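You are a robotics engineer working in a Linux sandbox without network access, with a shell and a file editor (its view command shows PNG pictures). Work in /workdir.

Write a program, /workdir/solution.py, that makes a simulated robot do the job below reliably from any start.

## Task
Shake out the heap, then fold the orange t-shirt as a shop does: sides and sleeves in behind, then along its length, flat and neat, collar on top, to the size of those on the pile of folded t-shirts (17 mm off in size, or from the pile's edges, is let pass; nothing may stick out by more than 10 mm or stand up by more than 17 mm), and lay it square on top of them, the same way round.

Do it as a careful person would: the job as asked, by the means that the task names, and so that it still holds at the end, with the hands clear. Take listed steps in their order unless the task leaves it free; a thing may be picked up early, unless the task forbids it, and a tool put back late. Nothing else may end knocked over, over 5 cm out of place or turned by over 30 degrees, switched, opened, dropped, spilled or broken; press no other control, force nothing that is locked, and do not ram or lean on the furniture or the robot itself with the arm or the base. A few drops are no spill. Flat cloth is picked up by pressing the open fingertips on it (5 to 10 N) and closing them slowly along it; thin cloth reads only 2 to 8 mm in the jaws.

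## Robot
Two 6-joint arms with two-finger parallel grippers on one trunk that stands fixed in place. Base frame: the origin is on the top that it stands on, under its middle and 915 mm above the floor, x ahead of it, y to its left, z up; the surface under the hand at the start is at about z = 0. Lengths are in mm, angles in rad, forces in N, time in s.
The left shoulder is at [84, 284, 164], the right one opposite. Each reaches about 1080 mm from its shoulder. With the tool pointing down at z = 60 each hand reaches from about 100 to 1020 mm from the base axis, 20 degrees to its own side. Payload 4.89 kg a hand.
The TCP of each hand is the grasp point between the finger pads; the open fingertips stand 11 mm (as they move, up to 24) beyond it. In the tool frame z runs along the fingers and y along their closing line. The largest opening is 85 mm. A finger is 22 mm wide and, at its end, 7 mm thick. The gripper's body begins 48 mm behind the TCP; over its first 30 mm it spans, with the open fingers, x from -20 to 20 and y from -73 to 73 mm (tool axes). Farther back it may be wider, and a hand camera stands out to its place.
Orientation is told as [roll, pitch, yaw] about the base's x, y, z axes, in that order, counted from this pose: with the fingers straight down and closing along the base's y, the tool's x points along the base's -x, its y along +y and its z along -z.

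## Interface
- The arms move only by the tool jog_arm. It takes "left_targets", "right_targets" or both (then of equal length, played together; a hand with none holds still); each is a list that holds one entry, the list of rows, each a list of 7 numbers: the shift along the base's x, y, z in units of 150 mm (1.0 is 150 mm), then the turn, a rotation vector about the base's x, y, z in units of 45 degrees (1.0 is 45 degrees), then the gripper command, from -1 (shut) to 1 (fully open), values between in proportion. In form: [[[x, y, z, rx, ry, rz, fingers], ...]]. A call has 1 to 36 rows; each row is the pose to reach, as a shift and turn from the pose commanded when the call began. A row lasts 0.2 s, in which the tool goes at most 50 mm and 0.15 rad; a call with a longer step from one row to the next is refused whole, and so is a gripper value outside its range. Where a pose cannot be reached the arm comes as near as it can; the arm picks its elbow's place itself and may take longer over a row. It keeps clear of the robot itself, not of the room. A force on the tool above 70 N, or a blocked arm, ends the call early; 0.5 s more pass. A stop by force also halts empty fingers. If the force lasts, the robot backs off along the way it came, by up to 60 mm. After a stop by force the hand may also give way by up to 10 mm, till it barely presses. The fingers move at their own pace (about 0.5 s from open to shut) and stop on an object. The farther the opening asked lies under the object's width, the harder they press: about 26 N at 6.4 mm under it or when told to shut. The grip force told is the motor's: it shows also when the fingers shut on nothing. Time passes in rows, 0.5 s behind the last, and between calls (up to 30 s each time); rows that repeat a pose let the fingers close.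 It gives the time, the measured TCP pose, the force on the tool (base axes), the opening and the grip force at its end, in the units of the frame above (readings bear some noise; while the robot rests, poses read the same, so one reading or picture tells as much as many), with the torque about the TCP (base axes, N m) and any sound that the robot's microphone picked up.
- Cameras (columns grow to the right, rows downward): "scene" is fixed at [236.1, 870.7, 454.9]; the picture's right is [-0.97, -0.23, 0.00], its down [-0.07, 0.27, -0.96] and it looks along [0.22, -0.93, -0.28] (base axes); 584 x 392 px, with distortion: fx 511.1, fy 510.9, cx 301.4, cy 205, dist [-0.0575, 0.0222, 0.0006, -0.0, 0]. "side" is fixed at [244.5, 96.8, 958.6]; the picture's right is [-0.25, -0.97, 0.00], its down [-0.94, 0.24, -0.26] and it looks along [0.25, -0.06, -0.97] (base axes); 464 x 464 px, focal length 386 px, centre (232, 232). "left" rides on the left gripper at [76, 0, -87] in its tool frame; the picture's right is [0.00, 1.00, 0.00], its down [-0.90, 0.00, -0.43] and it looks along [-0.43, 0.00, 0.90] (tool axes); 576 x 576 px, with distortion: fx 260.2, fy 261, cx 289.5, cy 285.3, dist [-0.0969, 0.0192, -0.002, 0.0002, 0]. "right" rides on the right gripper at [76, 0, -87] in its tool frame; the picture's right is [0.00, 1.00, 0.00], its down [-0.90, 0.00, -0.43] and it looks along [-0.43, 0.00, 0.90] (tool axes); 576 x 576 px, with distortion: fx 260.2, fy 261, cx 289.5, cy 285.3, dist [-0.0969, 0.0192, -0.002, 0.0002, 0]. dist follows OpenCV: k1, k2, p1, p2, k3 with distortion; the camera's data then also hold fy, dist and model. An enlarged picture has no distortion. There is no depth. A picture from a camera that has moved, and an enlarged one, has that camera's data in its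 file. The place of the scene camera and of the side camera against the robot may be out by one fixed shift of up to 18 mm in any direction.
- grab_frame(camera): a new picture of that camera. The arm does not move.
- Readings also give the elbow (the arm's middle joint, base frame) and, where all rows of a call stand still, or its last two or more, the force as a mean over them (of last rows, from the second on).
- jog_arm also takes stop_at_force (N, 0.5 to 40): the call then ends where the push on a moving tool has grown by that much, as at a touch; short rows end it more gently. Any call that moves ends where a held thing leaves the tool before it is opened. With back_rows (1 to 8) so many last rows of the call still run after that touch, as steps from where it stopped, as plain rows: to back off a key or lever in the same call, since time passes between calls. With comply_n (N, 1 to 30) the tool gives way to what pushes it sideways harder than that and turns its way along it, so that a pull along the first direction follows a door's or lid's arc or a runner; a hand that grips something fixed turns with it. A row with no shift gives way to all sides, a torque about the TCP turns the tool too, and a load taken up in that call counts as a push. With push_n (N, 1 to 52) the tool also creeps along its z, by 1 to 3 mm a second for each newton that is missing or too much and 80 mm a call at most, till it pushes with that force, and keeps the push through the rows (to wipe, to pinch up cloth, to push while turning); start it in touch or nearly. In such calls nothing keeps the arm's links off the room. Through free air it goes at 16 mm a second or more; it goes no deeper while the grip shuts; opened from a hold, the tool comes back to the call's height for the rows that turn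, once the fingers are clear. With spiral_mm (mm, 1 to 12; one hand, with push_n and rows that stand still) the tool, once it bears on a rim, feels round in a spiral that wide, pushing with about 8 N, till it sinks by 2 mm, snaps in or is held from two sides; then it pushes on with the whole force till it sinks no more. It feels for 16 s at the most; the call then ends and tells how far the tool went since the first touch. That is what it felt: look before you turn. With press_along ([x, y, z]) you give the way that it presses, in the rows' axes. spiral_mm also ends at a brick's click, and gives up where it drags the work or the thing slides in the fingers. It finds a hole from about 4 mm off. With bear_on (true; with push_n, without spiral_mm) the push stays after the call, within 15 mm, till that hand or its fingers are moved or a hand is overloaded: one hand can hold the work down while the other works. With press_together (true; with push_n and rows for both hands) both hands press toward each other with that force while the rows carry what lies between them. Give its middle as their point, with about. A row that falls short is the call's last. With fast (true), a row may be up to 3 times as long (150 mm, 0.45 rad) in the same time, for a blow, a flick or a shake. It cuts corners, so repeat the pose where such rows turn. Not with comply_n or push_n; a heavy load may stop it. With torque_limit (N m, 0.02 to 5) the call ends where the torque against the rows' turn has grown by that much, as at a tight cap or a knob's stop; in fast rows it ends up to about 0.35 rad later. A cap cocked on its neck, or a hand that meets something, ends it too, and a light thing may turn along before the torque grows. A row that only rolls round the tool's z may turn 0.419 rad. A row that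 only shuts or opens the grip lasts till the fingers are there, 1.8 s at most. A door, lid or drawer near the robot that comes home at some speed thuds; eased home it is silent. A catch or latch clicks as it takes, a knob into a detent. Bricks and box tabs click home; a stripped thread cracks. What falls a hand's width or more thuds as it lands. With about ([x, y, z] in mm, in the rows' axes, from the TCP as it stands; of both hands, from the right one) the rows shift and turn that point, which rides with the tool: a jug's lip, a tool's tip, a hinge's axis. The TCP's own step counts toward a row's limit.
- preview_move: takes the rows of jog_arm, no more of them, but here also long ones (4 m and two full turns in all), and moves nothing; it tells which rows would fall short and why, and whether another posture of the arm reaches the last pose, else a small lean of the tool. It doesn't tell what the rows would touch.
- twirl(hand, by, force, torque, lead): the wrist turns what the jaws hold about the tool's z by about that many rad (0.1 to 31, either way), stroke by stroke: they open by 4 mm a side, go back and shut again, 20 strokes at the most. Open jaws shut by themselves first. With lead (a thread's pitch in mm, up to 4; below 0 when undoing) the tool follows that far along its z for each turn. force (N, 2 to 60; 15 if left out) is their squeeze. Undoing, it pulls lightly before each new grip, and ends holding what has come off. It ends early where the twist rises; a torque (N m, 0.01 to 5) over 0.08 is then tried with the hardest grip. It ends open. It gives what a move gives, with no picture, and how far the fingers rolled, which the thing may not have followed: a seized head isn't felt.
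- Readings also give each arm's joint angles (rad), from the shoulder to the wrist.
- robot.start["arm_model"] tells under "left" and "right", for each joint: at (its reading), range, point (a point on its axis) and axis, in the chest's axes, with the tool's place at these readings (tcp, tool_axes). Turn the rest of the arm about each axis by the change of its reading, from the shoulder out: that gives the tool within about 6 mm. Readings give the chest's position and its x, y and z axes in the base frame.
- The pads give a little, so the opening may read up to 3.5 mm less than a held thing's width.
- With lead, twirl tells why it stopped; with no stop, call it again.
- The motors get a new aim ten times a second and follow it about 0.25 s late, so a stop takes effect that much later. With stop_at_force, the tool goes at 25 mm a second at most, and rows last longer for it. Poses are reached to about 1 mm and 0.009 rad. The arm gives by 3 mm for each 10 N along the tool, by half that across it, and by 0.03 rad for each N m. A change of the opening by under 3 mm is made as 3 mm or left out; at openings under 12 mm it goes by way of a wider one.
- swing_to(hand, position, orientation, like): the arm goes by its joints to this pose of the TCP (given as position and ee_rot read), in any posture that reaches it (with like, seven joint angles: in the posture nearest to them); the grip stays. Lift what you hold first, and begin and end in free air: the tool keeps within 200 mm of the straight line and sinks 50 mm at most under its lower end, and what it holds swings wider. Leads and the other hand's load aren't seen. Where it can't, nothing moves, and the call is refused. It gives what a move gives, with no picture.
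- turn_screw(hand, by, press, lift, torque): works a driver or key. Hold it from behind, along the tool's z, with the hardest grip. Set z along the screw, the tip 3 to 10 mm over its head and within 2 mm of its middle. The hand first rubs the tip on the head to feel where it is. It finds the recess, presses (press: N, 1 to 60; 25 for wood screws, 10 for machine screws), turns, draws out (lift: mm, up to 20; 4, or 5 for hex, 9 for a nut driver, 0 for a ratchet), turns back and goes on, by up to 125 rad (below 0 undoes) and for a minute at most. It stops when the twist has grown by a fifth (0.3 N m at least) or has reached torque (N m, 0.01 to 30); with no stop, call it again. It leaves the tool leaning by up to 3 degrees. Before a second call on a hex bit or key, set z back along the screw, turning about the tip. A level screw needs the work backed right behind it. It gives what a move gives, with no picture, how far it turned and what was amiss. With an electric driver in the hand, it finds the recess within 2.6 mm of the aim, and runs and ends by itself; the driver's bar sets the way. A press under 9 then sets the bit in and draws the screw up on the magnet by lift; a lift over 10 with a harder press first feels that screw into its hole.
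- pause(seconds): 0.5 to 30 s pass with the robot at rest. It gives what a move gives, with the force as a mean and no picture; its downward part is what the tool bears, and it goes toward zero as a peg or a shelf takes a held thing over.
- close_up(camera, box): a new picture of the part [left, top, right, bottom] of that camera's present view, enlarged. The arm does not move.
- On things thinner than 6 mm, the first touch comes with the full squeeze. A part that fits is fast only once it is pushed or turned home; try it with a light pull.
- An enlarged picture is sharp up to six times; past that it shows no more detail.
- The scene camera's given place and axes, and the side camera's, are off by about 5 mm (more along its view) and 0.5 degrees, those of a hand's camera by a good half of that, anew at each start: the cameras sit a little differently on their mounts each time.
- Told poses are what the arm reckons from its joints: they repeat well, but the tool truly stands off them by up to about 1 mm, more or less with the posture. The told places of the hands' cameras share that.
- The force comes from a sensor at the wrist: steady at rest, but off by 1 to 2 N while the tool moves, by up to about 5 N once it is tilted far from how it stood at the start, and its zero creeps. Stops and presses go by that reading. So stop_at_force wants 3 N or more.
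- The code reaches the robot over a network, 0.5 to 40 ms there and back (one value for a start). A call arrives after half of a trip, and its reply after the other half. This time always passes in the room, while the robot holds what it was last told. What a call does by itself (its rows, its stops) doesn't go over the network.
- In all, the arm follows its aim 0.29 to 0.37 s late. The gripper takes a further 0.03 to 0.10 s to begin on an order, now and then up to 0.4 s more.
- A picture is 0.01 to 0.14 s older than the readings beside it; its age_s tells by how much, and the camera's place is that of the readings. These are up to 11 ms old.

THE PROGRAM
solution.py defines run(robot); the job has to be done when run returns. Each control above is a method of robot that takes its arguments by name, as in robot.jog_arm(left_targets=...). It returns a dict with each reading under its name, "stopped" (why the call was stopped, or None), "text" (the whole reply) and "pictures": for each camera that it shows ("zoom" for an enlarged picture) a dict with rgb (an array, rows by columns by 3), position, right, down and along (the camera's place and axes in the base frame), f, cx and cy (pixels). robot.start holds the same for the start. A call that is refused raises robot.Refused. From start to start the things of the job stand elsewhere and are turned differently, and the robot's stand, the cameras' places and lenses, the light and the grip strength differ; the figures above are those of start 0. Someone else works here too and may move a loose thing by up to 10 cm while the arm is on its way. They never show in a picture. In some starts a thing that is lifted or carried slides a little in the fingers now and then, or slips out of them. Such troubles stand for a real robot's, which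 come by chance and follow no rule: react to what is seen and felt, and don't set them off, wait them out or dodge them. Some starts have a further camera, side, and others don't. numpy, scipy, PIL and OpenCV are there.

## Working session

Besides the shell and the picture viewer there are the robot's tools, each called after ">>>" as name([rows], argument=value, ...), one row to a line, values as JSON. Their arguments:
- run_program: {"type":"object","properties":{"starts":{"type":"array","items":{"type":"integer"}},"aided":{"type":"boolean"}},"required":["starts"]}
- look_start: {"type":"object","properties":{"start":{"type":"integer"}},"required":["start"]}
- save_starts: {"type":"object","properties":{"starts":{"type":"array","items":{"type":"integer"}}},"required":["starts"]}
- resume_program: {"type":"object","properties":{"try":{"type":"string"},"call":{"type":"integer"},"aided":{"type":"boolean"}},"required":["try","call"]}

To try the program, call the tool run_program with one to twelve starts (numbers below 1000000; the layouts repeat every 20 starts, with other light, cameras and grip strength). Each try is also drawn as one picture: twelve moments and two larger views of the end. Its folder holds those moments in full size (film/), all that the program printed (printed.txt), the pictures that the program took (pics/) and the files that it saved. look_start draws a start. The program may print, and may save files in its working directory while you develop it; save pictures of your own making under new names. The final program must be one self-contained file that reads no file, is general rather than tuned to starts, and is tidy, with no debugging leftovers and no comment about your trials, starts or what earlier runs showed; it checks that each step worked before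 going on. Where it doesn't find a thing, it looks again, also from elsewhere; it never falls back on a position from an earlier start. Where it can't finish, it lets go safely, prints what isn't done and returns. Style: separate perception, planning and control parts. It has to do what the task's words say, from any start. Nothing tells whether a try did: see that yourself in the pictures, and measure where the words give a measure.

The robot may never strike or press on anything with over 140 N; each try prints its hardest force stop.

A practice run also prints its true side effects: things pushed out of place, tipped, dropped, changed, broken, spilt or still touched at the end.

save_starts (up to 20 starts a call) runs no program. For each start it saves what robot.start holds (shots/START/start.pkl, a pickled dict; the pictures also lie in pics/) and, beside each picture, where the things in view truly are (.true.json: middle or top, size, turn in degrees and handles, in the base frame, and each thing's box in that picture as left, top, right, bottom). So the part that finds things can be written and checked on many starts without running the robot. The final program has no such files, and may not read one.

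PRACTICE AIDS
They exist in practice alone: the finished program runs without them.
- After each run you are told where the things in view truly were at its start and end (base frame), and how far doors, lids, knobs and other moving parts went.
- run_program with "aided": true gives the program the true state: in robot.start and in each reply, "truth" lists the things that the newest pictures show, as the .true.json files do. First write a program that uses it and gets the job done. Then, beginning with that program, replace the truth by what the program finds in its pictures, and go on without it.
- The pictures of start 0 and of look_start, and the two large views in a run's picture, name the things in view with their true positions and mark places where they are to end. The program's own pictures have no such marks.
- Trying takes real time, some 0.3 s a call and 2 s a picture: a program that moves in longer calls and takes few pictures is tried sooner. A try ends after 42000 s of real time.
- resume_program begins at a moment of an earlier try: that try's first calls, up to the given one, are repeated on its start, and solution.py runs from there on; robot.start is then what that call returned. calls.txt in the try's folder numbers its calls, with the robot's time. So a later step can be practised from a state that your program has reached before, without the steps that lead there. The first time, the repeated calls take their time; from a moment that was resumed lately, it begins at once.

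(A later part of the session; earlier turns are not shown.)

```bash
cd /workdir && ls && wc -l src/*.py dev/*.py
```

```text
build.sh
dev
pics
runs
shots
solution.py
src
src_010
start0
    44 src/a_base.py
   295 src/b_cam.py
   161 src/c_arms.py
   309 src/d_plan.py
    85 src/e_rig.py
   155 src/f_job.py
    19 dev/body.py
    38 dev/carry_search.py
     6 dev/cfg.py
    17 dev/e1.py
    20 dev/e2.py
    64 dev/e3.py
   271 dev/e4.py
    33 dev/e5.py
    33 dev/e6.py
   124 dev/hooks.py
    31 dev/kin.py
   140 dev/lib0.py
   162 dev/match.py
    57 dev/mock.py
    15 dev/mont.py
    14 dev/orth.py
    19 dev/vm.py
    29 dev/why.py
  2141 total
```

```bash
cd /workdir && cat src/a_base.py src/b_cam.py
```

```text
"""Shake out a heaped t-shirt, fold it as a shop does and lay it on the pile.

Lengths are in mm and angles in rad, in the robot's base frame.
"""
import copy
import itertools

import cv2
import numpy as np
from scipy import ndimage as ndi
from scipy.optimize import least_squares
from scipy.spatial import cKDTree
from scipy.spatial.transform import Rotation

HANDS = ("left", "right")
SIDE = {"left": 1, "right": -1}
OTHER = {"left": "right", "right": "left"}


class Setback(Exception):
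    """A step did not work out."""


def unit(v):
    return np.asarray(v, float) / (np.linalg.norm(v) + 1e-12)


def normal(v):
    return np.array([-v[1], v[0]])


def heading(v):
    return np.arctan2(v[1], v[0])


def wrap(angle):
    return (angle + np.pi) % (2 * np.pi) - np.pi


def turn(angle):
    c, s = np.cos(angle), np.sin(angle)
    return np.array([[c, -s], [s, c]])


# ---------------------------------------------------------------- perception

def project(picture, points):
    """The pixels of points in a picture; far outside it for points that it cannot show."""
    d = np.asarray(points, float) - picture["position"]
    depth = d @ np.asarray(picture["along"], float)
    x, y = (d @ np.asarray(picture[axis], float) / np.maximum(depth, 1.0) for axis in ("right", "down"))
    r2 = x * x + y * y
    hidden = (depth <= 1) | (r2 > 3.5)
    if picture.get("dist") is not None:
        k1, k2, p1, p2, k3 = picture["dist"]
        k = 1 + r2 * (k1 + r2 * (k2 + r2 * k3))
        x, y = x * k + 2 * p1 * x * y + p2 * (r2 + 2 * x * x), y * k + p1 * (r2 + 2 * y * y) + 2 * p2 * x * y
    pixels = np.stack([picture["f"] * x + picture["cx"], picture.get("fy", picture["f"]) * y + picture["cy"]], -1)
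    return np.where(hidden[..., None], -1e4, pixels)


class Grid:
    """A part of the counter, divided into cells, as seen from straight above."""

    CELL = 2.0

    def __init__(self, x_range, y_range):
        self.corner = np.array([x_range[1], y_range[1]], float)
        self.shape = (int(np.ptp(x_range) / self.CELL), int(np.ptp(y_range) / self.CELL))
        self.points = self.corner - self.CELL * np.moveaxis(np.indices(self.shape), 0, -1)

    def cells(self, points):
        return (self.corner - points) / self.CELL

    def view(self, picture, z):
        """The picture laid on the level z, and its tones against the counter's: green to red, blue to red, red."""
        pixels = project(picture, np.dstack([self.points, np.full(self.shape, z)])).astype(np.float32)
        rgb = cv2.remap(np.ascontiguousarray(picture["rgb"]), pixels[..., 0], pixels[..., 1], cv2.INTER_LINEAR)
        seen = rgb.sum(-1) > 45
        tones = np.log(rgb + 3.0) @ np.array([[-1, -1, 1], [1, 0, 0], [0, 1, 0]])
        counter = tones[seen & (tones[..., 0] > -0.5) & (tones[..., 0] < -0.1)]
        return rgb, tones - (np.median(counter, 0) if len(counter) else 0), seen

    def depth(self, mask):
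        """How far each cell lies inside a region; negative outside."""
        inner, outer = (cv2.distanceTransform(m.astype(np.uint8), cv2.DIST_L2, 5) for m in (mask, ~mask))
        return np.where(mask, inner - 0.5, 0.5 - outer).clip(-200, 200) * self.CELL


def largest(mask):
    count, labels, stats, _ = cv2.connectedComponentsWithStats(mask.astype(np.uint8))
    return labels == 1 + np.argmax(stats[1:, cv2.CC_STAT_AREA]) if count > 1 else mask


def resample(ring, step):
    """Evenly spaced points round a closed outline, counter-clockwise, and their outward normals."""
    if cv2.contourArea(ring.astype(np.float32), True) < 0:
        ring = ring[::-1]
    ring = np.vstack([ring, ring[:1]])
    run = np.r_[0, np.cumsum(np.linalg.norm(np.diff(ring, axis=0), axis=1))]
    at = np.arange(0, run[-1] - step / 2, step)
    points = np.stack([np.interp(at, run, ring[:, k]) for k in (0, 1)], 1)
    along = np.roll(points, -2, 0) - np.roll(points, 2, 0)
    along /= np.linalg.norm(along, axis=1, keepdims=True) + 1e-9
    return points, np.stack([along[:, 1], -along[:, 0]], 1)


class Outline:
    """The orange shirt's silhouette on a level, from one picture or several."""

    def __init__(self, pictures, grid, z=3.0):
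        self.grid, total, weight, printed = grid, 0.0, 1e-6, False
        for picture in pictures:
            self.rgb, tones, seen = grid.view(picture, z)
            green, blue = tones[..., 0], tones[..., 1]
            orange = ndi.binary_opening(seen & (green < -0.27) & (blue < -0.25), np.ones((2, 2)))
            nearby = ndi.binary_fill_holes(grid.depth(grid.depth(orange) > -50) > 50)
            ink = ndi.binary_opening(seen & nearby & ~orange & ((blue > 0.35) | (blue < -0.4)), np.ones((3, 3)))
            cloth = ndi.binary_fill_holes(largest(orange | (nearby & (grid.depth(ink) > -12))))
            total = total + seen * grid.depth(cloth).clip(-15, 15)
            weight = weight + seen
            printed = printed | ((grid.depth(cloth) > 5) & (blue > 0.1))
        self.mask = ndi.binary_fill_holes(largest(total / weight > 0))
        self.points = grid.points[self.mask]
        self.area = len(self.points) * grid.CELL ** 2
        if self.area < 6000:
            raise Setback("the shirt is not in view")
        self.middle = self.points.mean(0)
        self.print = grid.points[printed & self.mask]
        self.shows_front = len(self.print) > 80
        self.depths = grid.depth(self.mask)
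        ring = max(cv2.findContours(self.mask.astype(np.uint8), cv2.RETR_EXTERNAL, cv2.CHAIN_APPROX_NONE)[0], key=len)
        self.edge, self.normals = resample(ndi.gaussian_filter1d(grid.points[ring[:, 0, 1], ring[:, 0, 0]], 1.0, 0, mode="wrap"), 6.0)
        self.edge += self.normals * grid.CELL / 2

    def depth(self, points):
        cells = np.moveaxis(self.grid.cells(np.asarray(points, float)), -1, 0)
        return ndi.map_coordinates(self.depths, cells.reshape(2, -1), order=1, mode="nearest").reshape(cells.shape[1:])

    def rim(self, inside, out, reach=200.0):
        """Where the outline is left on the way from a point inside it in the direction out."""
        steps = np.arange(0, reach)
        outside = np.nonzero(self.depth(inside + steps[:, None] * out) < 0)[0]
        return inside + out * (steps[outside[0]] if len(outside) else reach)

    def tip(self, point):
        """The outline's point next to a given one, and the way that the cloth points there."""
        end = self.edge[np.argmin(np.linalg.norm(self.edge - point, axis=1))]
        return end, unit(end - self.points[np.linalg.norm(self.points - end, axis=1) < 45].mean(0))

    def sharpest(self):
        """The outline's points, first those that stand out farthest and thinnest."""
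        crowd = cKDTree(self.points).query_ball_point(self.edge, 35, return_length=True)
        return self.edge[np.argsort(0.5 * crowd - np.linalg.norm(self.edge - self.middle, axis=1))]


# The flat shirt's pattern: u runs across it, v along it from the collar's top.
HALF_PATTERN = np.array([(157, -436), (159, -300), (165, -182), (208, -189), (252, -107), (138, -42), (51, 0), (30, -11)], float)
PATTERN = np.vstack([HALF_PATTERN, HALF_PATTERN[::-1] * [-1, 1]])
HEM_CORNER, ARMPIT, CUFF, SLEEVE_TIP, SHOULDER = HALF_PATTERN[[0, 2, 3, 4, 5]]
LENGTH = -HEM_CORNER[1]
EDGE, EDGE_NORMALS = resample(PATTERN, 6.0)
FABRIC = np.array([(u, v) for u in np.arange(-258, 259, 4.0) for v in np.arange(-438, 3, 4.0)
                   if cv2.pointPolygonTest(PATTERN.astype(np.float32), (u, v), False) >= 0])
BODY_EDGE = (abs(EDGE[:, 0]) < 130) | (EDGE[:, 1] < -205)
PRINT = np.array([0.0, -172.0])
CHEST = (abs(FABRIC - PRINT) < [80, 64]).all(1)


class Lay:
    """The pattern placed on the counter and folded along straight lines."""

    def __init__(self, angle, shift, folds=(), matched=0.0):
        self.angle, self.shift, self.folds, self.matched = angle, np.asarray(shift, float), folds, matched
        self.across, self.up = turn(angle).T

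    def flat(self, fabric):
        return np.asarray(fabric, float) @ turn(self.angle).T + self.shift

    def own(self, points):
        return (points - self.shift) @ turn(self.angle)

    def place(self, fabric):
        points = self.flat(fabric)
        for out, level in self.folds:
            points = points - np.clip(2 * (points @ out - level) - 6, 0, None)[..., None] * out
        return points

    def layered(self, site, radius):
        """Whether a site of the pattern is folded away, or other parts are folded over or under it."""
        near = np.linalg.norm(self.place(FABRIC) - self.flat(site), axis=1) < radius
        strangers = np.count_nonzero(near & (np.linalg.norm(FABRIC - site, axis=1) > radius + 20))
        return strangers > 14 or np.linalg.norm(self.place(site) - self.flat(site)) > 10


def likely_lays(outline):
    """Placings of the pattern that many of the outline's points vote for."""
    between = heading(outline.normals.T)[:, None] - heading(EDGE_NORMALS.T)
    pivot, angles = np.array([0, -LENGTH / 2]), np.radians(np.arange(0, 360, 3))
    votes = np.zeros((len(angles), 100, 100), np.float32)
    for k, angle in enumerate(angles):
        i, j = np.nonzero(np.cos(between - angle) > 0.97)
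        bins = np.rint((outline.edge[i] - (EDGE[j] - pivot) @ turn(angle).T - outline.middle) / 6 + 50).astype(int)
        np.add.at(votes[k], tuple(bins[((bins >= 0) & (bins < 100)).all(1)].T), 1)
        votes[k] = cv2.GaussianBlur(votes[k], (0, 0), 1.0)
    peaks = np.argwhere((votes == ndi.maximum_filter(votes, (5, 9, 9), mode="wrap")) & (votes > 0.25 * votes.max()))
    peaks = peaks[np.argsort(-votes[tuple(peaks.T)])[:40]]
    return [Lay(angles[k], outline.middle + (np.array([i, j]) - 50) * 6 - turn(angles[k]) @ pivot) for k, i, j in peaks]


def snug(outline, lay):
    """The placing, moved so that the pattern's edge lies best on the outline."""
    tree = cKDTree(outline.edge)
    for reach in (16, 12, 9, 7, 6):
        points = lay.flat(EDGE)
        distance, nearest = tree.query(points)
        near = (distance < reach) & (((EDGE_NORMALS @ turn(lay.angle).T) * outline.normals[nearest]).sum(1) > 0.8)
        if near.sum() < 8:
            break
        middle, out = points[near].mean(0), outline.normals[nearest[near]]
        arm = points[near] - middle
        slopes = np.c_[out, (arm[:, 0] * out[:, 1] - arm[:, 1] * out[:, 0]) / 100]
        misses = ((outline.edge[nearest[near]] - points[near]) * out).sum(1)
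        step = np.linalg.solve(slopes.T @ slopes + 0.5 * np.eye(3), slopes.T @ misses)
        lay = Lay(lay.angle + step[2] / 100, turn(step[2] / 100) @ (lay.shift - middle) + middle + step[:2], (), 6.0 * near.sum())
    return lay


def straight_edges(outline):
    """The outline's straight stretches, which may be folds, as outward normals and levels."""
    lines, ring = [], outline.edge.astype(np.float32)
    for points, slack, least in ((ring, 9, 45), (cv2.convexHull(ring, clockwise=False)[:, 0], 6, 70)):
        corners = cv2.approxPolyDP(points, slack, True)[:, 0]
        for a, b in zip(corners, np.roll(corners, -1, 0)):
            length, out = np.linalg.norm(b - a), -normal(unit(b - a))
            run = (ring - a) @ unit(b - a)
            near = ring[(run > 0) & (run < length) & (abs((ring - a) @ out) < 25) & (outline.normals @ out > 0.85)]
            if length > least and len(near) > 4:
                line = cv2.fitLine(near, cv2.DIST_HUBER, 0, 0.01, 0.01)[:, 0]
                out = normal(line[:2]) * np.sign(normal(line[:2]) @ out)
                if not any(out @ o > 0.999 and abs(o @ line[2:] - level) < 5 for o, level in lines):
                    lines.append((out, out @ line[2:]))
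    return lines


def read_lay(outline):
    """The placing of the pattern, with up to three folds, that explains the outline best."""
    lines, coarse = straight_edges(outline), outline.mask[1::3, 1::3]

    def covered(points):
        cells = np.clip((outline.grid.cells(points - 1) / 3).astype(int), 0, np.array(coarse.shape) - 1)
        mask = np.zeros_like(coarse)
        mask[tuple(cells.T)] = True
        return mask

    def misfit(lay):
        points = lay.place(FABRIC)
        wrong = np.count_nonzero(covered(points) != coarse) + 3 * np.count_nonzero(printed & ~covered(points[CHEST]))
        return 36.0 * wrong + 1200 * len(lay.folds) - 8 * lay.matched

    def with_folds(lay):
        for _ in range(3):
            edge = lay.place(EDGE)
            folded = [Lay(lay.angle, lay.shift, lay.folds + (line,), lay.matched) for line in lines
                      if (edge @ line[0]).max() > line[1] + 18]
            best = min([lay] + folded, key=misfit)
            if best is lay:
                break
            lay = best
        return lay

    printed = covered(outline.print)
    lays = sorted((snug(outline, lay) for lay in likely_lays(outline)), key=lambda lay: -lay.matched)
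    return min(map(with_folds, lays[:20]), key=misfit)


class Block:
    """Something folded to a rectangle: its middle, the way its collar points, its size and top."""

    def __init__(self, middle, up, width, length, top=0.0):
        self.middle, self.up, self.left = middle, up, normal(up)
        self.width, self.length, self.top = width, length, top

    def at(self, along, aside=0.0):
        return self.middle + self.up * along + self.left * aside


def box_round(points, up):
    """The rectangle round points whose length runs about along up, turned to fit their sides."""
    def spans(direction):
        return np.percentile(points @ np.c_[direction, normal(direction)], [1.5, 98.5], axis=0)
    up = min((turn(a) @ up for a in np.radians(np.arange(-12, 12.1, 0.5))), key=lambda d: np.prod(np.diff(spans(d), axis=0)))
    ends = np.percentile(points @ up, [0.02, 99.98]) + [-1, 1]
    sides = spans(up)[:, 1]
    return Block(up * ends.mean() + normal(up) * sides.mean(), up, np.ptp(sides) / 0.97, np.ptp(ends))


COLLAR_POINTS, ROUNDING = 8.0, 4.0  # what a folded shirt's top face lacks of its whole size


def find_pile(pictures, grid):
    """The top shirt of the pile: the cool-coloured rectangle on which the pictures agree."""
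    def region(z):
        views = [grid.view(picture, z) for picture in pictures]
        masks = [ndi.binary_opening(seen & (tones[..., 1] - tones[..., 0] > 0.18) & (tones[..., 1] > 0.4) & (tones[..., 2] < -0.3), np.ones((5, 5)))
                 for _, tones, seen in views]
        count, labels, stats, _ = cv2.connectedComponentsWithStats(np.all(masks, 0).astype(np.uint8))
        for k in np.argsort(-stats[1:, cv2.CC_STAT_AREA]) + 1:
            points = grid.points[labels == k].astype(np.float32)
            size = sorted(cv2.minAreaRect(points)[1])
            if 140 < size[0] and size[1] < 300 and len(points) * grid.CELL ** 2 > 0.8 * np.prod(size):
                either = ndi.binary_propagation(labels == k, mask=np.any(masks, 0) & (grid.depth(labels == k) > -25))
                return len(points) / either.sum(), z, points, views
        return 0.0, z, None, None

    agreement, level, points, views = max(map(region, np.arange(16.0, 80, 4)), key=lambda found: found[0])
    if agreement < 0.85:
        return None
    _, size, degrees = cv2.minAreaRect(points)
    block = box_round(points, turn(np.radians(degrees) + (size[1] > size[0]) * np.pi / 2)[:, 0])
    along = (points - block.middle) @ block.up
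    if np.sum(along > block.length / 2 - 16) > np.sum(along < 16 - block.length / 2):
        block = Block(block.middle, -block.up, block.width, block.length)
    return Block(block.at(COLLAR_POINTS / 2), block.up, block.width + 2 * ROUNDING, block.length + COLLAR_POINTS + ROUNDING, level)


def things_round(pile, pictures, grid):
    """Points on whatever stands beyond the pile, as high as a hand that works there: no picture shows bare counter behind them."""
    along, aside = np.moveaxis((grid.points - pile.middle) @ np.c_[pile.up, pile.left], -1, 0)
    beyond = (along > pile.length / 2 + 8) & (along < pile.length / 2 + 150) & (abs(aside) < pile.width / 2 + 40)
    points = []
    for z in (110.0, 150.0):
        views = [grid.view(picture, z) for picture in pictures]
        foreign = [seen & ((abs(tones[..., 0] - 0.4 * tones[..., 1]) > 0.17) | (tones[..., 2] < -1)) for _, tones, seen in views]
        filled = ndi.binary_opening(np.all(foreign, 0), np.ones((5, 5)))
        points += [(*point, z) for point in grid.points[beyond & filled & ~ndi.binary_erosion(filled, border_value=1)][::2]]
    return np.reshape(points, (-1, 3))
```

```bash
cd /workdir && cat src/c_arms.py src/e_rig.py
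```

```text
# ---------------------------------------------------------------- planning
# A hand's state is [x, y, z, yaw, lean x, lean y, opening]: the fingers point down, turned by
# yaw about the vertical, then swung towards the horizontal direction lean by its length.

TOOL_DOWN = np.diag([-1.0, 1.0, -1.0])
OPEN = 85.0


def state(xy, z, yaw=0.0, opening=OPEN, lean=(0.0, 0.0)):
    return np.array([xy[0], xy[1], z, yaw, lean[0], lean[1], opening], float)


def changed(s, by=(0, 0, 0), **new):
    """A copy of a hand's state, shifted and with some of its parts replaced."""
    s = s.copy()
    s[:len(by)] += by
    for name, value in new.items():
        s[{"xy": slice(0, 2), "z": 2, "yaw": 3, "lean": slice(4, 6), "opening": 6}[name]] = value
    return s


def attitude(s):
    return Rotation.from_rotvec([s[5], -s[4], 0.0]) * Rotation.from_rotvec([0.0, 0.0, s[3]])


def tip_reach(opening):
    """How far the fingertips stand beyond the tool's point."""
    return float(np.interp(opening, [0, 15, 30, 45, 60, 85], [24.2, 24.2, 23.8, 21.8, 19.0, 10.9]))


def fingertips(point, yaw, lean=(0.0, 0.0), opening=0.0):
    """The state that puts the middle between the fingertips at a point."""
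    s = state(point[:2], point[2], yaw, opening, lean)
    return changed(s, attitude(s).apply([0, 0, tip_reach(opening)]))


def gaps(a, a_radii, b, b_radii):
    """The least gap between two sets of capsules, each given by its two ends and its radius."""
    u, v = (a[:, 1] - a[:, 0])[:, None], (b[:, 1] - b[:, 0])[None]
    w = a[:, None, 0] - b[None, :, 0]
    uu, uv, vv = (u * u).sum(-1) + 1e-6, (u * v).sum(-1), (v * v).sum(-1) + 1e-6
    uw, vw = (u * w).sum(-1), (v * w).sum(-1)
    s = np.clip((uv * vw - vv * uw) / (uu * vv - uv * uv + 1e-6), 0, 1)
    t = np.clip((uv * s + vw) / vv, 0, 1)
    s = np.clip((uv * t - uw) / uu, 0, 1)
    return (np.linalg.norm(w + s[..., None] * u - t[..., None] * v, axis=-1) - a_radii[:, None] - b_radii).min(initial=np.inf)


class Arm:
    """One arm, elbow up, as a chain of capsules."""

    RADII = np.array([62, 60, 50, 58, 42, 42, 42, 42, 26, 22, 16.0])
    POST, POST_RADIUS = np.array([[[0, 0, 0], [0, 0, 900.0]]]), np.array([45.0])
    FAR, LOW = 686.0, 90.0  # the hand does not go both that far ahead and that low: other things stand there

    def __init__(self, start, hand):
        model = start["arm_model"][hand]
        points = np.array(model["point"]) + start["chest position"]
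        across = np.array(model["axis"][1])
        self.side, self.base = SIDE[hand], points[0]
        self.upper, self.fore = (np.linalg.norm(np.cross(points[j] - points[i], across)) for i, j in ((1, 3), (3, 4)))
        self.offsets = (points[[1, 4, 5]] - self.base) @ across
        self.things = np.zeros((0, 3))
        self.link = abs((points[6] - points[5]) @ model["axis"][5])
        self.tool = (np.array(model["tcp"]) + start["chest position"] - points[5]) @ model["tool_axes"][2]

    def shape(self, s):
        """The capsules for a hand's state, and the room left to the arm's own limits."""
        p = s[:3]
        x, y, z = (attitude(s).as_matrix() @ TOOL_DOWN).T
        wrist = p - self.tool * z
        radius = np.linalg.norm((wrist - self.base)[:2])
        azimuth = heading(wrist - self.base) - np.arcsin(np.clip(self.offsets[2] / radius, -1, 1))
        out = np.array([np.cos(azimuth), np.sin(azimuth), 0.0])
        across = np.array([-out[1], out[0], 0.0])
        ahead = unit(np.cross(z, across))
        knee = wrist - self.link * ahead
        r, h = (knee - self.base) @ out, knee[2] - self.base[2]
        span = np.hypot(r, h)
        bend = np.arccos(np.clip((span ** 2 - self.upper ** 2 - self.fore ** 2) / (2 * self.upper * self.fore), -1, 1))
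        slope = np.arctan2(r, h) - np.arctan2(self.fore * np.sin(bend), self.upper + self.fore * np.cos(bend))
        elbow = self.base + self.upper * (np.sin(slope) * out + [0, 0, np.cos(slope)])
        root = knee + across * (self.offsets[1] - self.offsets[2])
        offset = self.offsets[0] * across
        parts = np.array([
            (self.base * [1, 1, 0], self.base), (self.base, self.base + offset), (self.base + offset, elbow + offset),
            (elbow + offset, elbow), (elbow, root), (root + 15 * self.side * across, knee),
            (knee - 15 * ahead, wrist), (wrist - 15 * z, p - 85 * z),
            (p - 55 * z + 48 * y, p - 55 * z - 48 * y), (p - 95 * z + 30 * x, p - 95 * z + 76 * x),
            (p + s[6] / 2 * y, p - s[6] / 2 * y)])
        roll = np.arctan2(-x @ np.cross(ahead, z), -x @ ahead)
        roll = s[3] - azimuth + wrap(roll - s[3] + azimuth)
        room = min(self.upper + self.fore - span + 5, span - 145, radius - abs(self.offsets[2]),
                   200 * (3.05 - abs(roll)), 200 * (slope + 1.6), 100 * (0.95 - abs(z @ across)),
                   gaps(parts[5:], self.RADII[5:], parts[:3], self.RADII[:3]),
                   gaps(parts[2:], self.RADII[2:], self.POST, self.POST_RADIUS) + 10,
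                   (parts[4:10, :, 2].min(1) - self.RADII[4:10]).min() + 10,
                   (np.maximum(self.FAR - parts[7:, :, 0], parts[7:, :, 2] - self.LOW) - self.RADII[7:, None]).min(),
                   gaps(parts[6:], self.RADII[6:], np.stack([self.things] * 2, 1), 0.0) + 8)
        return parts, room


def route(start, legs, step):
    """Both hands' rows through the legs. A leg gives states by hand, and may set its "step" or "rows"."""
    rows = {hand: [start[hand]] for hand in HANDS}
    for leg in legs:
        moves = {hand: leg.get(hand, rows[hand][-1]) - rows[hand][-1] for hand in HANDS}
        pace, twist = leg.get("step", step), 0.42 if step > 50 else 0.14
        need = max(max(np.linalg.norm(m[:3]) / pace, (abs(m[3]) + np.linalg.norm(m[4:6])) / twist) for m in moves.values())
        count = max(int(np.ceil(need - 1e-6)), leg.get("rows", 1))
        for hand in HANDS:
            first = rows[hand][-1]
            rows[hand] += [changed(first + moves[hand] * k / count, opening=(first + moves[hand])[6]) for k in range(1, count + 1)]
    return {hand: np.array(rows[hand][1:]) for hand in HANDS}


class Body:
    """Both arms, for telling how much room a path leaves them."""

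    SAFE, AMPLE = 12.0, 24.0

    def __init__(self, start):
        self.arms = {hand: Arm(start, hand) for hand in HANDS}

    def avoid(self, points):
        for arm in self.arms.values():
            arm.things = points

    def strain(self, room):
        return max(self.AMPLE + 4 - room, 0) ** 2 / 100

    def rooms(self, path, lag=1):
        """The room in each row, also if one arm runs so many rows behind the other."""
        shapes = {hand: [self.arms[hand].shape(s) for s in path[hand]] for hand in HANDS}
        rooms, count = [room for hand in HANDS for _, room in shapes[hand]], len(path["left"])
        for i in range(count):
            for j in range(max(i - lag, 0), min(i + lag + 1, count)):
                rooms.append(gaps(shapes["left"][i][0], Arm.RADII, shapes["right"][j][0], Arm.RADII) + (-5 if i == j else 10))
        return np.array(rooms)

    def room(self, plan):
        start = {hand: plan.grips[hand].hover() if hand in plan.grips else parked(hand) for hand in HANDS}
        legs = [{}, {hand: grip.pose(1.0) for hand, grip in plan.grips.items()}]
        legs += [leg for stage, _ in plan.stages() for leg in stage] + plan.release()
        return self.rooms(route(start, [{hand: leg[hand] for hand in HANDS if hand in leg} for leg in legs], 90.0), 0).min()

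    def choose(self, groups):
        """From the first group of plans that has a safe one, the first with ample room, else the roomiest."""
        for plans in groups:
            best, most = None, self.SAFE
            for plan in plans:
                room = self.room(plan)
                if room > self.AMPLE:
                    return plan
                if room > most:
                    best, most = plan, room
            if best is not None:
                return best
        return None


# ---------------------------------------------------------------- control

class Rig:
    """Moves both hands along checked paths and keeps track of what they were told."""

    def __init__(self, robot):
        self.robot, self.reply, self.body = robot, robot.start, Body(robot.start)
        self.at = {hand: state((0, 0), 0, opening=min(OPEN, robot.start[hand + "_width"])) for hand in HANDS}
        self.adopt_measured()

    def adopt_measured(self):
        for hand in HANDS:
            turned = Rotation.from_euler("xyz", self.reply[hand + "_ee_rot"])
            fingers = turned.apply([0, 0, -1.0])
            s = changed(self.at[hand], lean=unit(fingers[:2]) * np.arccos(np.clip(-fingers[2], -1, 1)))
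            s[:3] = self.reply[hand + "_position"]
            s[3] += (attitude(s).inv() * turned).as_rotvec()[2]
            self.at[hand] = s

    def width(self, hand):
        return self.reply[hand + "_width"]

    def force(self, hand):
        return np.array(self.reply[hand + "_ft_force"])

    def picture(self, hand):
        return self.robot.grab_frame(camera=hand)["pictures"][hand]

    def clear(self, path):
        return self.body.rooms(path).min() >= min(Body.SAFE - 4, self.body.rooms(route(self.at, [{}], 1.0)).min() - 1)

    def play(self, path, **options):
        """Runs a path. Gives why it ended early, or None."""
        moving = [hand for hand in HANDS if not np.allclose(path[hand], self.at[hand])] or HANDS
        done, count = 0, len(path["left"])
        while done < count:
            end = min(done + 36, count)
            while max(abs(path[hand][done:end, 3] - self.at[hand][3]).max() for hand in moving) > 2.6:
                end -= 1
            targets = {hand + "_targets": [[self.row(hand, s) for s in path[hand][done:end]]] for hand in moving}
            self.reply = self.robot.jog_arm(**targets, **options)
            self.at = {hand: path[hand][end - 1].copy() for hand in HANDS}
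            trouble = self.reply["stopped"] or ("out of reach" if "out of reach" in self.reply["text"] else None)
            if trouble:
                self.reply = self.robot.pause(seconds=0.5)
                self.adopt_measured()
                return trouble
            done = end
        return None

    def row(self, hand, s):
        turned = (attitude(s) * attitude(self.at[hand]).inv()).as_rotvec()
        return [*((s[:3] - self.at[hand][:3]) / 150).tolist(), *(turned / (np.pi / 4)).tolist(),
                float(np.clip(s[6] / OPEN * 2 - 1, -1, 1))]

    def move(self, *legs, step=45.0, **options):
        """Runs the legs if they are clear; steps of over 50 mm make a fast move."""
        path = route(self.at, legs, step)
        if not self.clear(path):
            raise Setback("the arms have no room for a move")
        trouble = self.play(path, **options, **({"fast": True} if step > 50 else {}))
        if trouble and "stop_at_force" not in options:
            raise Setback(trouble)
        return trouble

    def travel(self, goals, step=110.0):
        """Takes free hands to their goals: together, in turn, or by way of their own sides."""
        raised = {hand: changed(self.at[hand], z=max(self.at[hand][2], 110)) for hand in goals}
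        above = {hand: changed(goals[hand], z=max(goals[hand][2], 110)) for hand in goals}
        aside = {hand: state((380, SIDE[hand] * 330), 380, opening=goals[hand][6]) for hand in goals}
        in_turn = [[{hand: above[hand]} for hand in order if hand in goals] for order in (HANDS, HANDS[::-1])]
        for middle in ([above], *in_turn, [aside, above], *([aside, *legs] for legs in in_turn)):
            legs, now = [], dict(self.at)
            for leg in (raised, *middle, goals):
                if not all(np.allclose(s, now[hand]) for hand, s in leg.items()):
                    legs.append(leg)
                    now.update(leg)
            if not legs:
                return
            if self.clear(route(self.at, legs, step)):
                self.move(*legs, step=step)
                return
        raise Setback("the arms have no way to a place")
```

```bash
cd /workdir && cat src/d_plan.py
```

```text
MIDDLE = np.array([365.0, 45.0])  # of the free counter between the arms
AHEAD, LEFT = np.eye(2)


def parked(hand):
    return state((380, SIDE[hand] * 430), 430)


def viewpoint(hand):
    return state(MIDDLE + [20, SIDE[hand] * 190], 470)


class Grip:
    """A hold on the cloth's edge: one finger bears on the cloth, the other sweeps the edge up against it."""

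    PRESS = 2.0

    def __init__(self, edge, out, bite=20.0, gap=12.0, slant=0.06, thickness=1.0, floor=0.0):
        self.anchor, self.out, self.bite, self.opening = edge - bite * out, out, bite, bite + gap
        self.slant, self.thickness, self.floor, self.yaw = slant, thickness, floor, 0.0
        self.lean = -out * slant

    def pose(self, share, lift=0.0):
        """The hand's state with that share of the opening left."""
        opening = share * self.opening
        press = self.PRESS * np.interp(share, (0, 0.25), (0, 1))
        z = self.floor + max((opening + 3) * np.sin(self.slant), self.thickness) - press
        across = np.r_[self.out * np.cos(self.slant), -np.sin(self.slant)]
        return fingertips(np.r_[self.anchor, z + lift] + across * max(opening, 2) / 2, self.yaw, self.lean, opening)

    def hover(self):
        return self.pose(1.0, 45.0)


def with_yaws(grips, spin=0.0):
    """The grips, by hand, with each choice of yaws that lets the fingers close across the edge."""
    def choices(hand):
        easy = -SIDE[hand] * 0.7 - spin / 2
        first = easy + wrap(2 * (heading(normal(grips[hand].out)) - easy)) / 2
        return first, first - np.pi * np.sign(first - easy + 1e-9)

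    for yaws in itertools.product(*map(choices, grips)):
        chosen = {hand: copy.copy(grip) for hand, grip in grips.items()}
        for grip, yaw in zip(chosen.values(), yaws):
            grip.yaw = yaw
        yield chosen


NUDGE = 0.0


def let_fall(ends, onward=1.0):
    """Legs that open the fingers so that the held edge falls flat. ends: hand -> point, way, yaw, lean, bite."""
    def leg(extra, lift):
        return {hand: fingertips(point + np.r_[way * (bite / 2 + 4 + extra) * onward, lift], yaw, lean, bite + 12)
                for hand, (point, way, yaw, lean, bite) in ends.items()}

    return [{**leg(0, 3), "rows": 3}, {**leg(NUDGE, 12), "rows": 2}, leg(NUDGE, 45)]


class Dangle:
    """One hand shakes the shirt out in the air and trails it on the counter towards its own side."""

    def __init__(self, grips):
        self.grips, (self.hand,) = grips, grips
        self.end = state((330, SIDE[self.hand] * 300), 60, opening=0)

    def stages(self):
        hand, side = self.hand, SIDE[self.hand]
        lifted = changed(self.grips[hand].pose(0), (0, 0, 150))
        top = state((330, -side * 170), 620, -side * 1.05, 0, turn(-side * 0.96)[:, 0] * 0.78)
        yield [{hand: lifted, "step": 75}, {hand: top, "step": 110}, *({hand: changed(top, (0, 0, dz))} for dz in (60, -70, 60, -70, 60, -40)),
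               {hand: changed(top, (0, -side * 50, -80)), "rows": 2}, {hand: self.end, "step": 80}], 140.0

    def release(self):
        return [{self.hand: changed(self.end, opening=50), "rows": 2}, {self.hand: changed(self.end, (0, 0, 60), opening=50)}]


def reaching(hand, point, yaw):
    """The state for fingertips at a point; high up on the other arm's side, the hand leans to reach it."""
    lean = np.interp(-SIDE[hand] * point[1], (80, 280), (0, 0.45)) * np.interp(point[2], (100, 400), (0, 1))
    return fingertips(point, yaw, lean * np.array([0.4, -SIDE[hand]]))


class Relay:
    """Both hands lift the shirt, shake it taut between them and trail it flat on the counter.

    A short stroke the other way first turns drooping sleeves and corners to the side that ends on top.
    """

    STROKE, REST = 220.0, 8.0

    def __init__(self, grips, spin, drag, end, hang, span, slide=25.0, stroke=True):
        self.grips, self.spin, self.drag, self.end, self.hang, self.span = grips, spin, drag, end, hang, span
        self.between = grips["left"].anchor - grips["right"].anchor
        self.start = grips["right"].anchor + self.between / 2
        self.touch = np.clip(end - drag * (hang + slide), (150, -300), (600, 270))
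        self.stroke = self.STROKE * stroke

    def hands(self, middle, z, share=1.0):
        span = np.linalg.norm(self.between) * (1 - share) + self.span * share
        half = turn(self.spin * share) @ unit(self.between) * span / 2
        return {hand: reaching(hand, np.r_[middle + SIDE[hand] * half, z], grip.yaw + self.spin * share) for hand, grip in self.grips.items()}

    def stages(self):
        over, top = self.touch + self.drag * 200, self.hang + 75
        yield [self.hands(self.start, 70, 0.0), *(self.hands(self.start + (over - self.start) * k, 70 + (top - 70) * k, k)
                                                  for k in np.linspace(0, 1, 6)[1:])], 110.0
        legs = [self.hands(over, top + dz) for dz in (40, -45, 40, -45, 40, 0)]
        if self.stroke:
            legs += [{**self.hands(over, self.hang + 20), "rows": 3}, {**self.hands(self.touch, self.hang - self.stroke), "step": 70}]
        yield legs + [{**self.hands(self.touch, self.hang + 20), "rows": 5}, {"rows": 2},
                      {**self.hands(self.end - self.drag * 20, 28), "step": 70}, {**self.hands(self.end, self.REST), "rows": 2}], 110.0

    def release(self):
        ends = {}
        for hand, s in self.hands(self.end, 0).items():
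            grip = self.grips[hand]
            way = turn(self.spin) @ grip.out
            ends[hand] = np.r_[s[:2], self.REST], way * (-1 if way @ self.drag < -0.7 else 1), s[3], (0, 0), min(grip.bite, 20)
        return let_fall(ends)


def askew(between):
    """How far the line from the right hand to the left one is turned from the robot's own."""
    return wrap(heading(between) - np.pi / 2)


def tip_grip(outline, point):
    return Grip(*outline.tip(point), bite=30.0, gap=16.0)


def first_relays(grips, held):
    """Relays by two far tips of the shirt; held is the grip, by hand, that is already made."""
    both = {**grips, **held}
    between = both["left"].anchor - both["right"].anchor
    for x in (-90, -70, -50):
        yield [Relay({**both, **chosen}, -askew(between), -AHEAD, MIDDLE + [x, -35], 320.0, np.linalg.norm(between) + 20, stroke=False)
               for chosen in with_yaws(grips, -askew(between))]


def free_edge(outline, lay, site, out):
    """Where a site on the pattern's edge lies on the outline; None if it does not lie bare there."""
    edge = outline.rim(lay.flat(site) - 25 * out, out)
    stretch = lay.flat(EDGE[np.linalg.norm(EDGE - site, axis=1) < 30])
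    if lay.layered(site, 26) or np.linalg.norm(edge - lay.flat(site)) > 14 or np.mean(abs(outline.depth(stretch))) > 8:
        return None
    return edge


def relays(outline, lay, sites, layouts):
    """Relays by two sites on the hem or on the shoulders. A layout is the collar's heading, the middle and whether to turn over."""
    sign = 1 if sites[0][1] > -LENGTH / 2 else -1
    edges = [free_edge(outline, lay, site, sign * lay.up) for site in sites]
    if any(edge is None for edge in edges):
        return
    from_middle = sign * (np.mean(sites, 0)[1] + LENGTH / 2) - 20
    span = np.linalg.norm(sites[0] - sites[1]) + 2
    for angle, middle, over in layouts:
        spin, drag = wrap(angle - heading(lay.up) + np.pi * over), sign * turn(angle)[:, 0]
        for slide, order in itertools.product((25.0,) if sign < 0 else (90.0, 40.0), (edges, edges[::-1])):
            first = askew(order[0] - order[1])
            if max(abs(first), abs(first + spin)) < 2.2:
                yield [Relay(grips, spin, drag, middle + drag * from_middle, LENGTH / 2 + from_middle, span, slide)
                       for grips in with_yaws({hand: Grip(edge, sign * lay.up) for hand, edge in zip(HANDS, order)}, spin)]


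def flattening_relays(outline, lay):
    """Relays that bring the shirt nearer to lying flat and face down with its collar towards the robot, best first."""
    crosswise = [(side * 1.47, np.array([MIDDLE[0] + 5, side * 35]), over) for side in (1, -1) for over in (False, True)]
    face_known = not lay.layered(PRINT, 30)
    hem = [(HEM_CORNER - [15, 0]) * [side, 1] for side in (1, -1)]
    yield from relays(outline, lay, hem, [(np.pi, MIDDLE, outline.shows_front)] * face_known + crosswise)
    for places in ((125, -125), (125, -90), (90, -125), (90, -90), (125, -70), (70, -125)):
        shoulders = [np.array([u, np.interp(abs(u), *HALF_PATTERN[[6, 5, 4]].T)]) for u in places]
        yield from relays(outline, lay, shoulders, crosswise)


class Fold:
    """Both hands turn a part of the shirt over a line and lay it on the rest."""

    def __init__(self, grips, out, level, rest, rise):
        self.grips, self.out, self.level, self.rest, self.rise = grips, out, level, rest, rise

    def point(self, grip, angle):
        radius = grip.anchor @ self.out - self.level
        return np.r_[grip.anchor - self.out * radius * (1 - np.cos(angle)), self.rise * radius * np.sin(angle) + self.rest * angle / np.pi]

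    def hands(self, angle):
        return {hand: fingertips(self.point(grip, angle), grip.yaw, grip.lean * np.cos(angle)) for hand, grip in self.grips.items()}

    def stages(self):
        yield [self.hands(angle) for angle in np.linspace(0, np.pi, 11)[1:]], 45.0

    def release(self):
        return let_fall({hand: (self.point(grip, np.pi), -self.out, grip.yaw, -grip.lean, grip.bite) for hand, grip in self.grips.items()})


SIDE_LOSS, LENGTH_LOSS = 5.0, 5.0  # a fold's outer edge ends this far short of where the cloth is mirrored
SIDE_REST, LENGTH_REST = 14.0, 22.0


def side_folds(outline, lay, side, half_width):
    """Folds of one side and its sleeve, held at the hem's corner and at the cuff."""
    out = side * lay.across
    edges = [outline.rim(lay.flat((side * 110, v)), out) for v in (HEM_CORNER[1] + 15, SLEEVE_TIP[1] - 12)]
    yield [Fold(grips, out, lay.shift @ out + half_width + SIDE_LOSS, SIDE_REST, 0.8) for order in (edges, edges[::-1])
           for grips in with_yaws({hand: Grip(edge, out) for hand, edge in zip(HANDS, order)})]


def end_grips(outline, block, out, **kind):
    """Grips near the two corners at one end of a folded shirt."""
    inner = [block.at(0, side * (block.width / 2 - 21)) + out * (block.length / 2 - 70) for side in (1, -1)]
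    return {hand: Grip(outline.rim(point, out), out, **kind) for hand, point in zip(HANDS, sorted(inner, key=lambda p: -p[1]))}


def length_folds(outline, strip, length):
    """Folds of the hem's half on the collar's half."""
    level = -strip.at(strip.length / 2 - length) @ strip.up
    grips = end_grips(outline, strip, -strip.up, bite=24.0, gap=14.0, slant=0.12, thickness=3.0)
    yield [Fold(chosen, -strip.up, level + LENGTH_LOSS, LENGTH_REST, 0.7) for chosen in with_yaws(grips)]


class Carry:
    """Both hands lift the folded shirt by its open end and trail it on the pile, which turns it face up.

    Its phase is -3 where it first hangs, -2 beside the pile, -1 over it, 0 at the first touch and 1 when it lies.
    """

    PHASES = np.r_[-3:-0.9:0.5, -0.6, -0.3, 0:1.01:0.125]
    BITE, SLANT, TOUCH, BULGE, BEND, REST, SAG = 35.0, 0.22, 6.0, 0.3, 12.0, 20.0, 16.0

    def __init__(self, grips, packet, pile, body):
        self.grips, self.packet, self.pile = grips, packet, pile
        self.spin = wrap(heading(pile.up) - heading(-packet.up))
        self.hang = np.mean([(grip.anchor - packet.middle) @ packet.up for grip in grips.values()]) + packet.length / 2
        self.aside = {hand: (grip.anchor - packet.middle) @ -packet.left for hand, grip in grips.items()}
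        self.places = np.array([packet.at(-packet.length / 2), pile.middle + [30, -170], pile.at(5), pile.at(self.TOUCH - packet.length / 2)])
        leans = [self.fit_leans(body, 1.0, np.zeros((2, 2)), 7)]
        for phase in self.PHASES[-2::-1]:
            leans.insert(0, self.fit_leans(body, phase, leans[0], 3))
        self.path = [{hand: self.hand(hand, phase, lean) for hand, lean in zip(HANDS, pair)} for phase, pair in zip(self.PHASES, leans)]

    def turned(self, phase):
        return self.spin * np.interp(phase, (-3, -1), (0, 1))

    def point(self, phase, aside):
        """A point on the line between the hands, as if they did not lean."""
        place = [np.interp(phase, (-3, -2, -1, 0), part) for part in self.places.T] + turn(self.turned(phase)) @ -self.packet.left * aside
        if phase <= 0:
            return np.r_[place, self.pile.top + self.hang + np.interp(phase, (-0.3, 0), (22, 0))]
        shares = np.array([phase, 1 - phase])
        onward, up = (1 - self.BULGE) * shares + self.BULGE * np.sin(shares * np.pi / 2)
        return np.r_[place + self.pile.up * onward * (self.hang - self.TOUCH - self.BEND), self.pile.top + self.REST + up * (self.hang - self.REST)]

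    def hand(self, hand, phase, lean):
        point = self.point(phase, self.aside[hand])
        point[:2] -= self.pile.up * self.SAG * np.sin(lean[0]) * np.interp(phase, (0, 1), (1, 0))
        return fingertips(point, self.grips[hand].yaw + self.turned(phase), turn(heading(self.pile.up)) @ lean)

    def fit_leans(self, body, phase, near, spread):
        """Small leans, near the given ones, that keep the arms clear of each other, of things and of the hanging shirt."""
        easy = np.interp(phase, (-2, 0, 1), (0, -0.75, 0))
        edges = np.array([(self.point(phase, aside), self.point(min(phase, 0), aside) - [0, 0, self.hang])
                          for aside in (self.packet.width / 2, -self.packet.width / 2)])
        options = {hand: [] for hand in HANDS}
        for (hand, start), step in itertools.product(zip(HANDS, near), itertools.product(range(-spread, spread + 1), repeat=2)):
            lean = start + 0.1 * np.array(step)
            poses = [self.hand(hand, phase, lean)]
            if phase == 1:
                poses += [leg[hand] for leg in self.opening({hand: poses[0]})[::2]]
            shapes, rooms = zip(*map(body.arms[hand].shape, poses))
            brush = min(gaps(shapes[0][:3], Arm.RADII[:3], edges, 15.0), 0)
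            cost = (lean - (easy, 0)) ** 2 @ (1, 2) + 0.005 * np.dot(step, step) + body.strain(min(rooms)) + brush ** 2 / 300
            options[hand].append((cost, lean, shapes))
        best, least = None, np.inf
        for left, right in sorted(itertools.product(*options.values()), key=lambda pair: pair[0][0] + pair[1][0])[:1500]:
            if left[0] + right[0] > least:
                break
            cost = left[0] + right[0] + body.strain(min(gaps(a, Arm.RADII, b, Arm.RADII) for a, b in zip(left[2], right[2])) - 5)
            if cost < least:
                best, least = (left[1], right[1]), cost
        return best

    def rising(self, share):
        def pose(grip):
            angle = share * np.pi / 2
            point = np.r_[grip.anchor - grip.out * self.hang * (1 - np.cos(angle)), 6 + self.hang * np.sin(angle) * (0.75 + 0.25 * share)]
            return fingertips(point, grip.yaw, grip.lean * (1 - share))

        return {hand: pose(grip) for hand, grip in self.grips.items()}

    def opening(self, states):
        return let_fall({hand: (self.point(1, self.aside[hand]) + [0, 0, 3], self.pile.up, s[3], s[4:6], self.BITE) for hand, s in states.items()}, 0.35)

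    def stages(self):
        yield [*map(self.rising, np.linspace(0, 1, 6)[1:]), self.path[0]], 40.0
        yield self.path[1:5] + [{**leg, "step": 20} for leg in self.path[5:7]], 40.0
        yield [{**self.path[7], "step": 15}] + self.path[8:], 30.0

    def release(self):
        return self.opening(self.path[-1])


def carries(outline, packet, pile, body):
    grips = end_grips(outline, packet, packet.up, bite=Carry.BITE, gap=14.0, slant=Carry.SLANT, thickness=5.0)
    yield (Carry(chosen, packet, pile, body) for chosen in with_yaws(grips))
```

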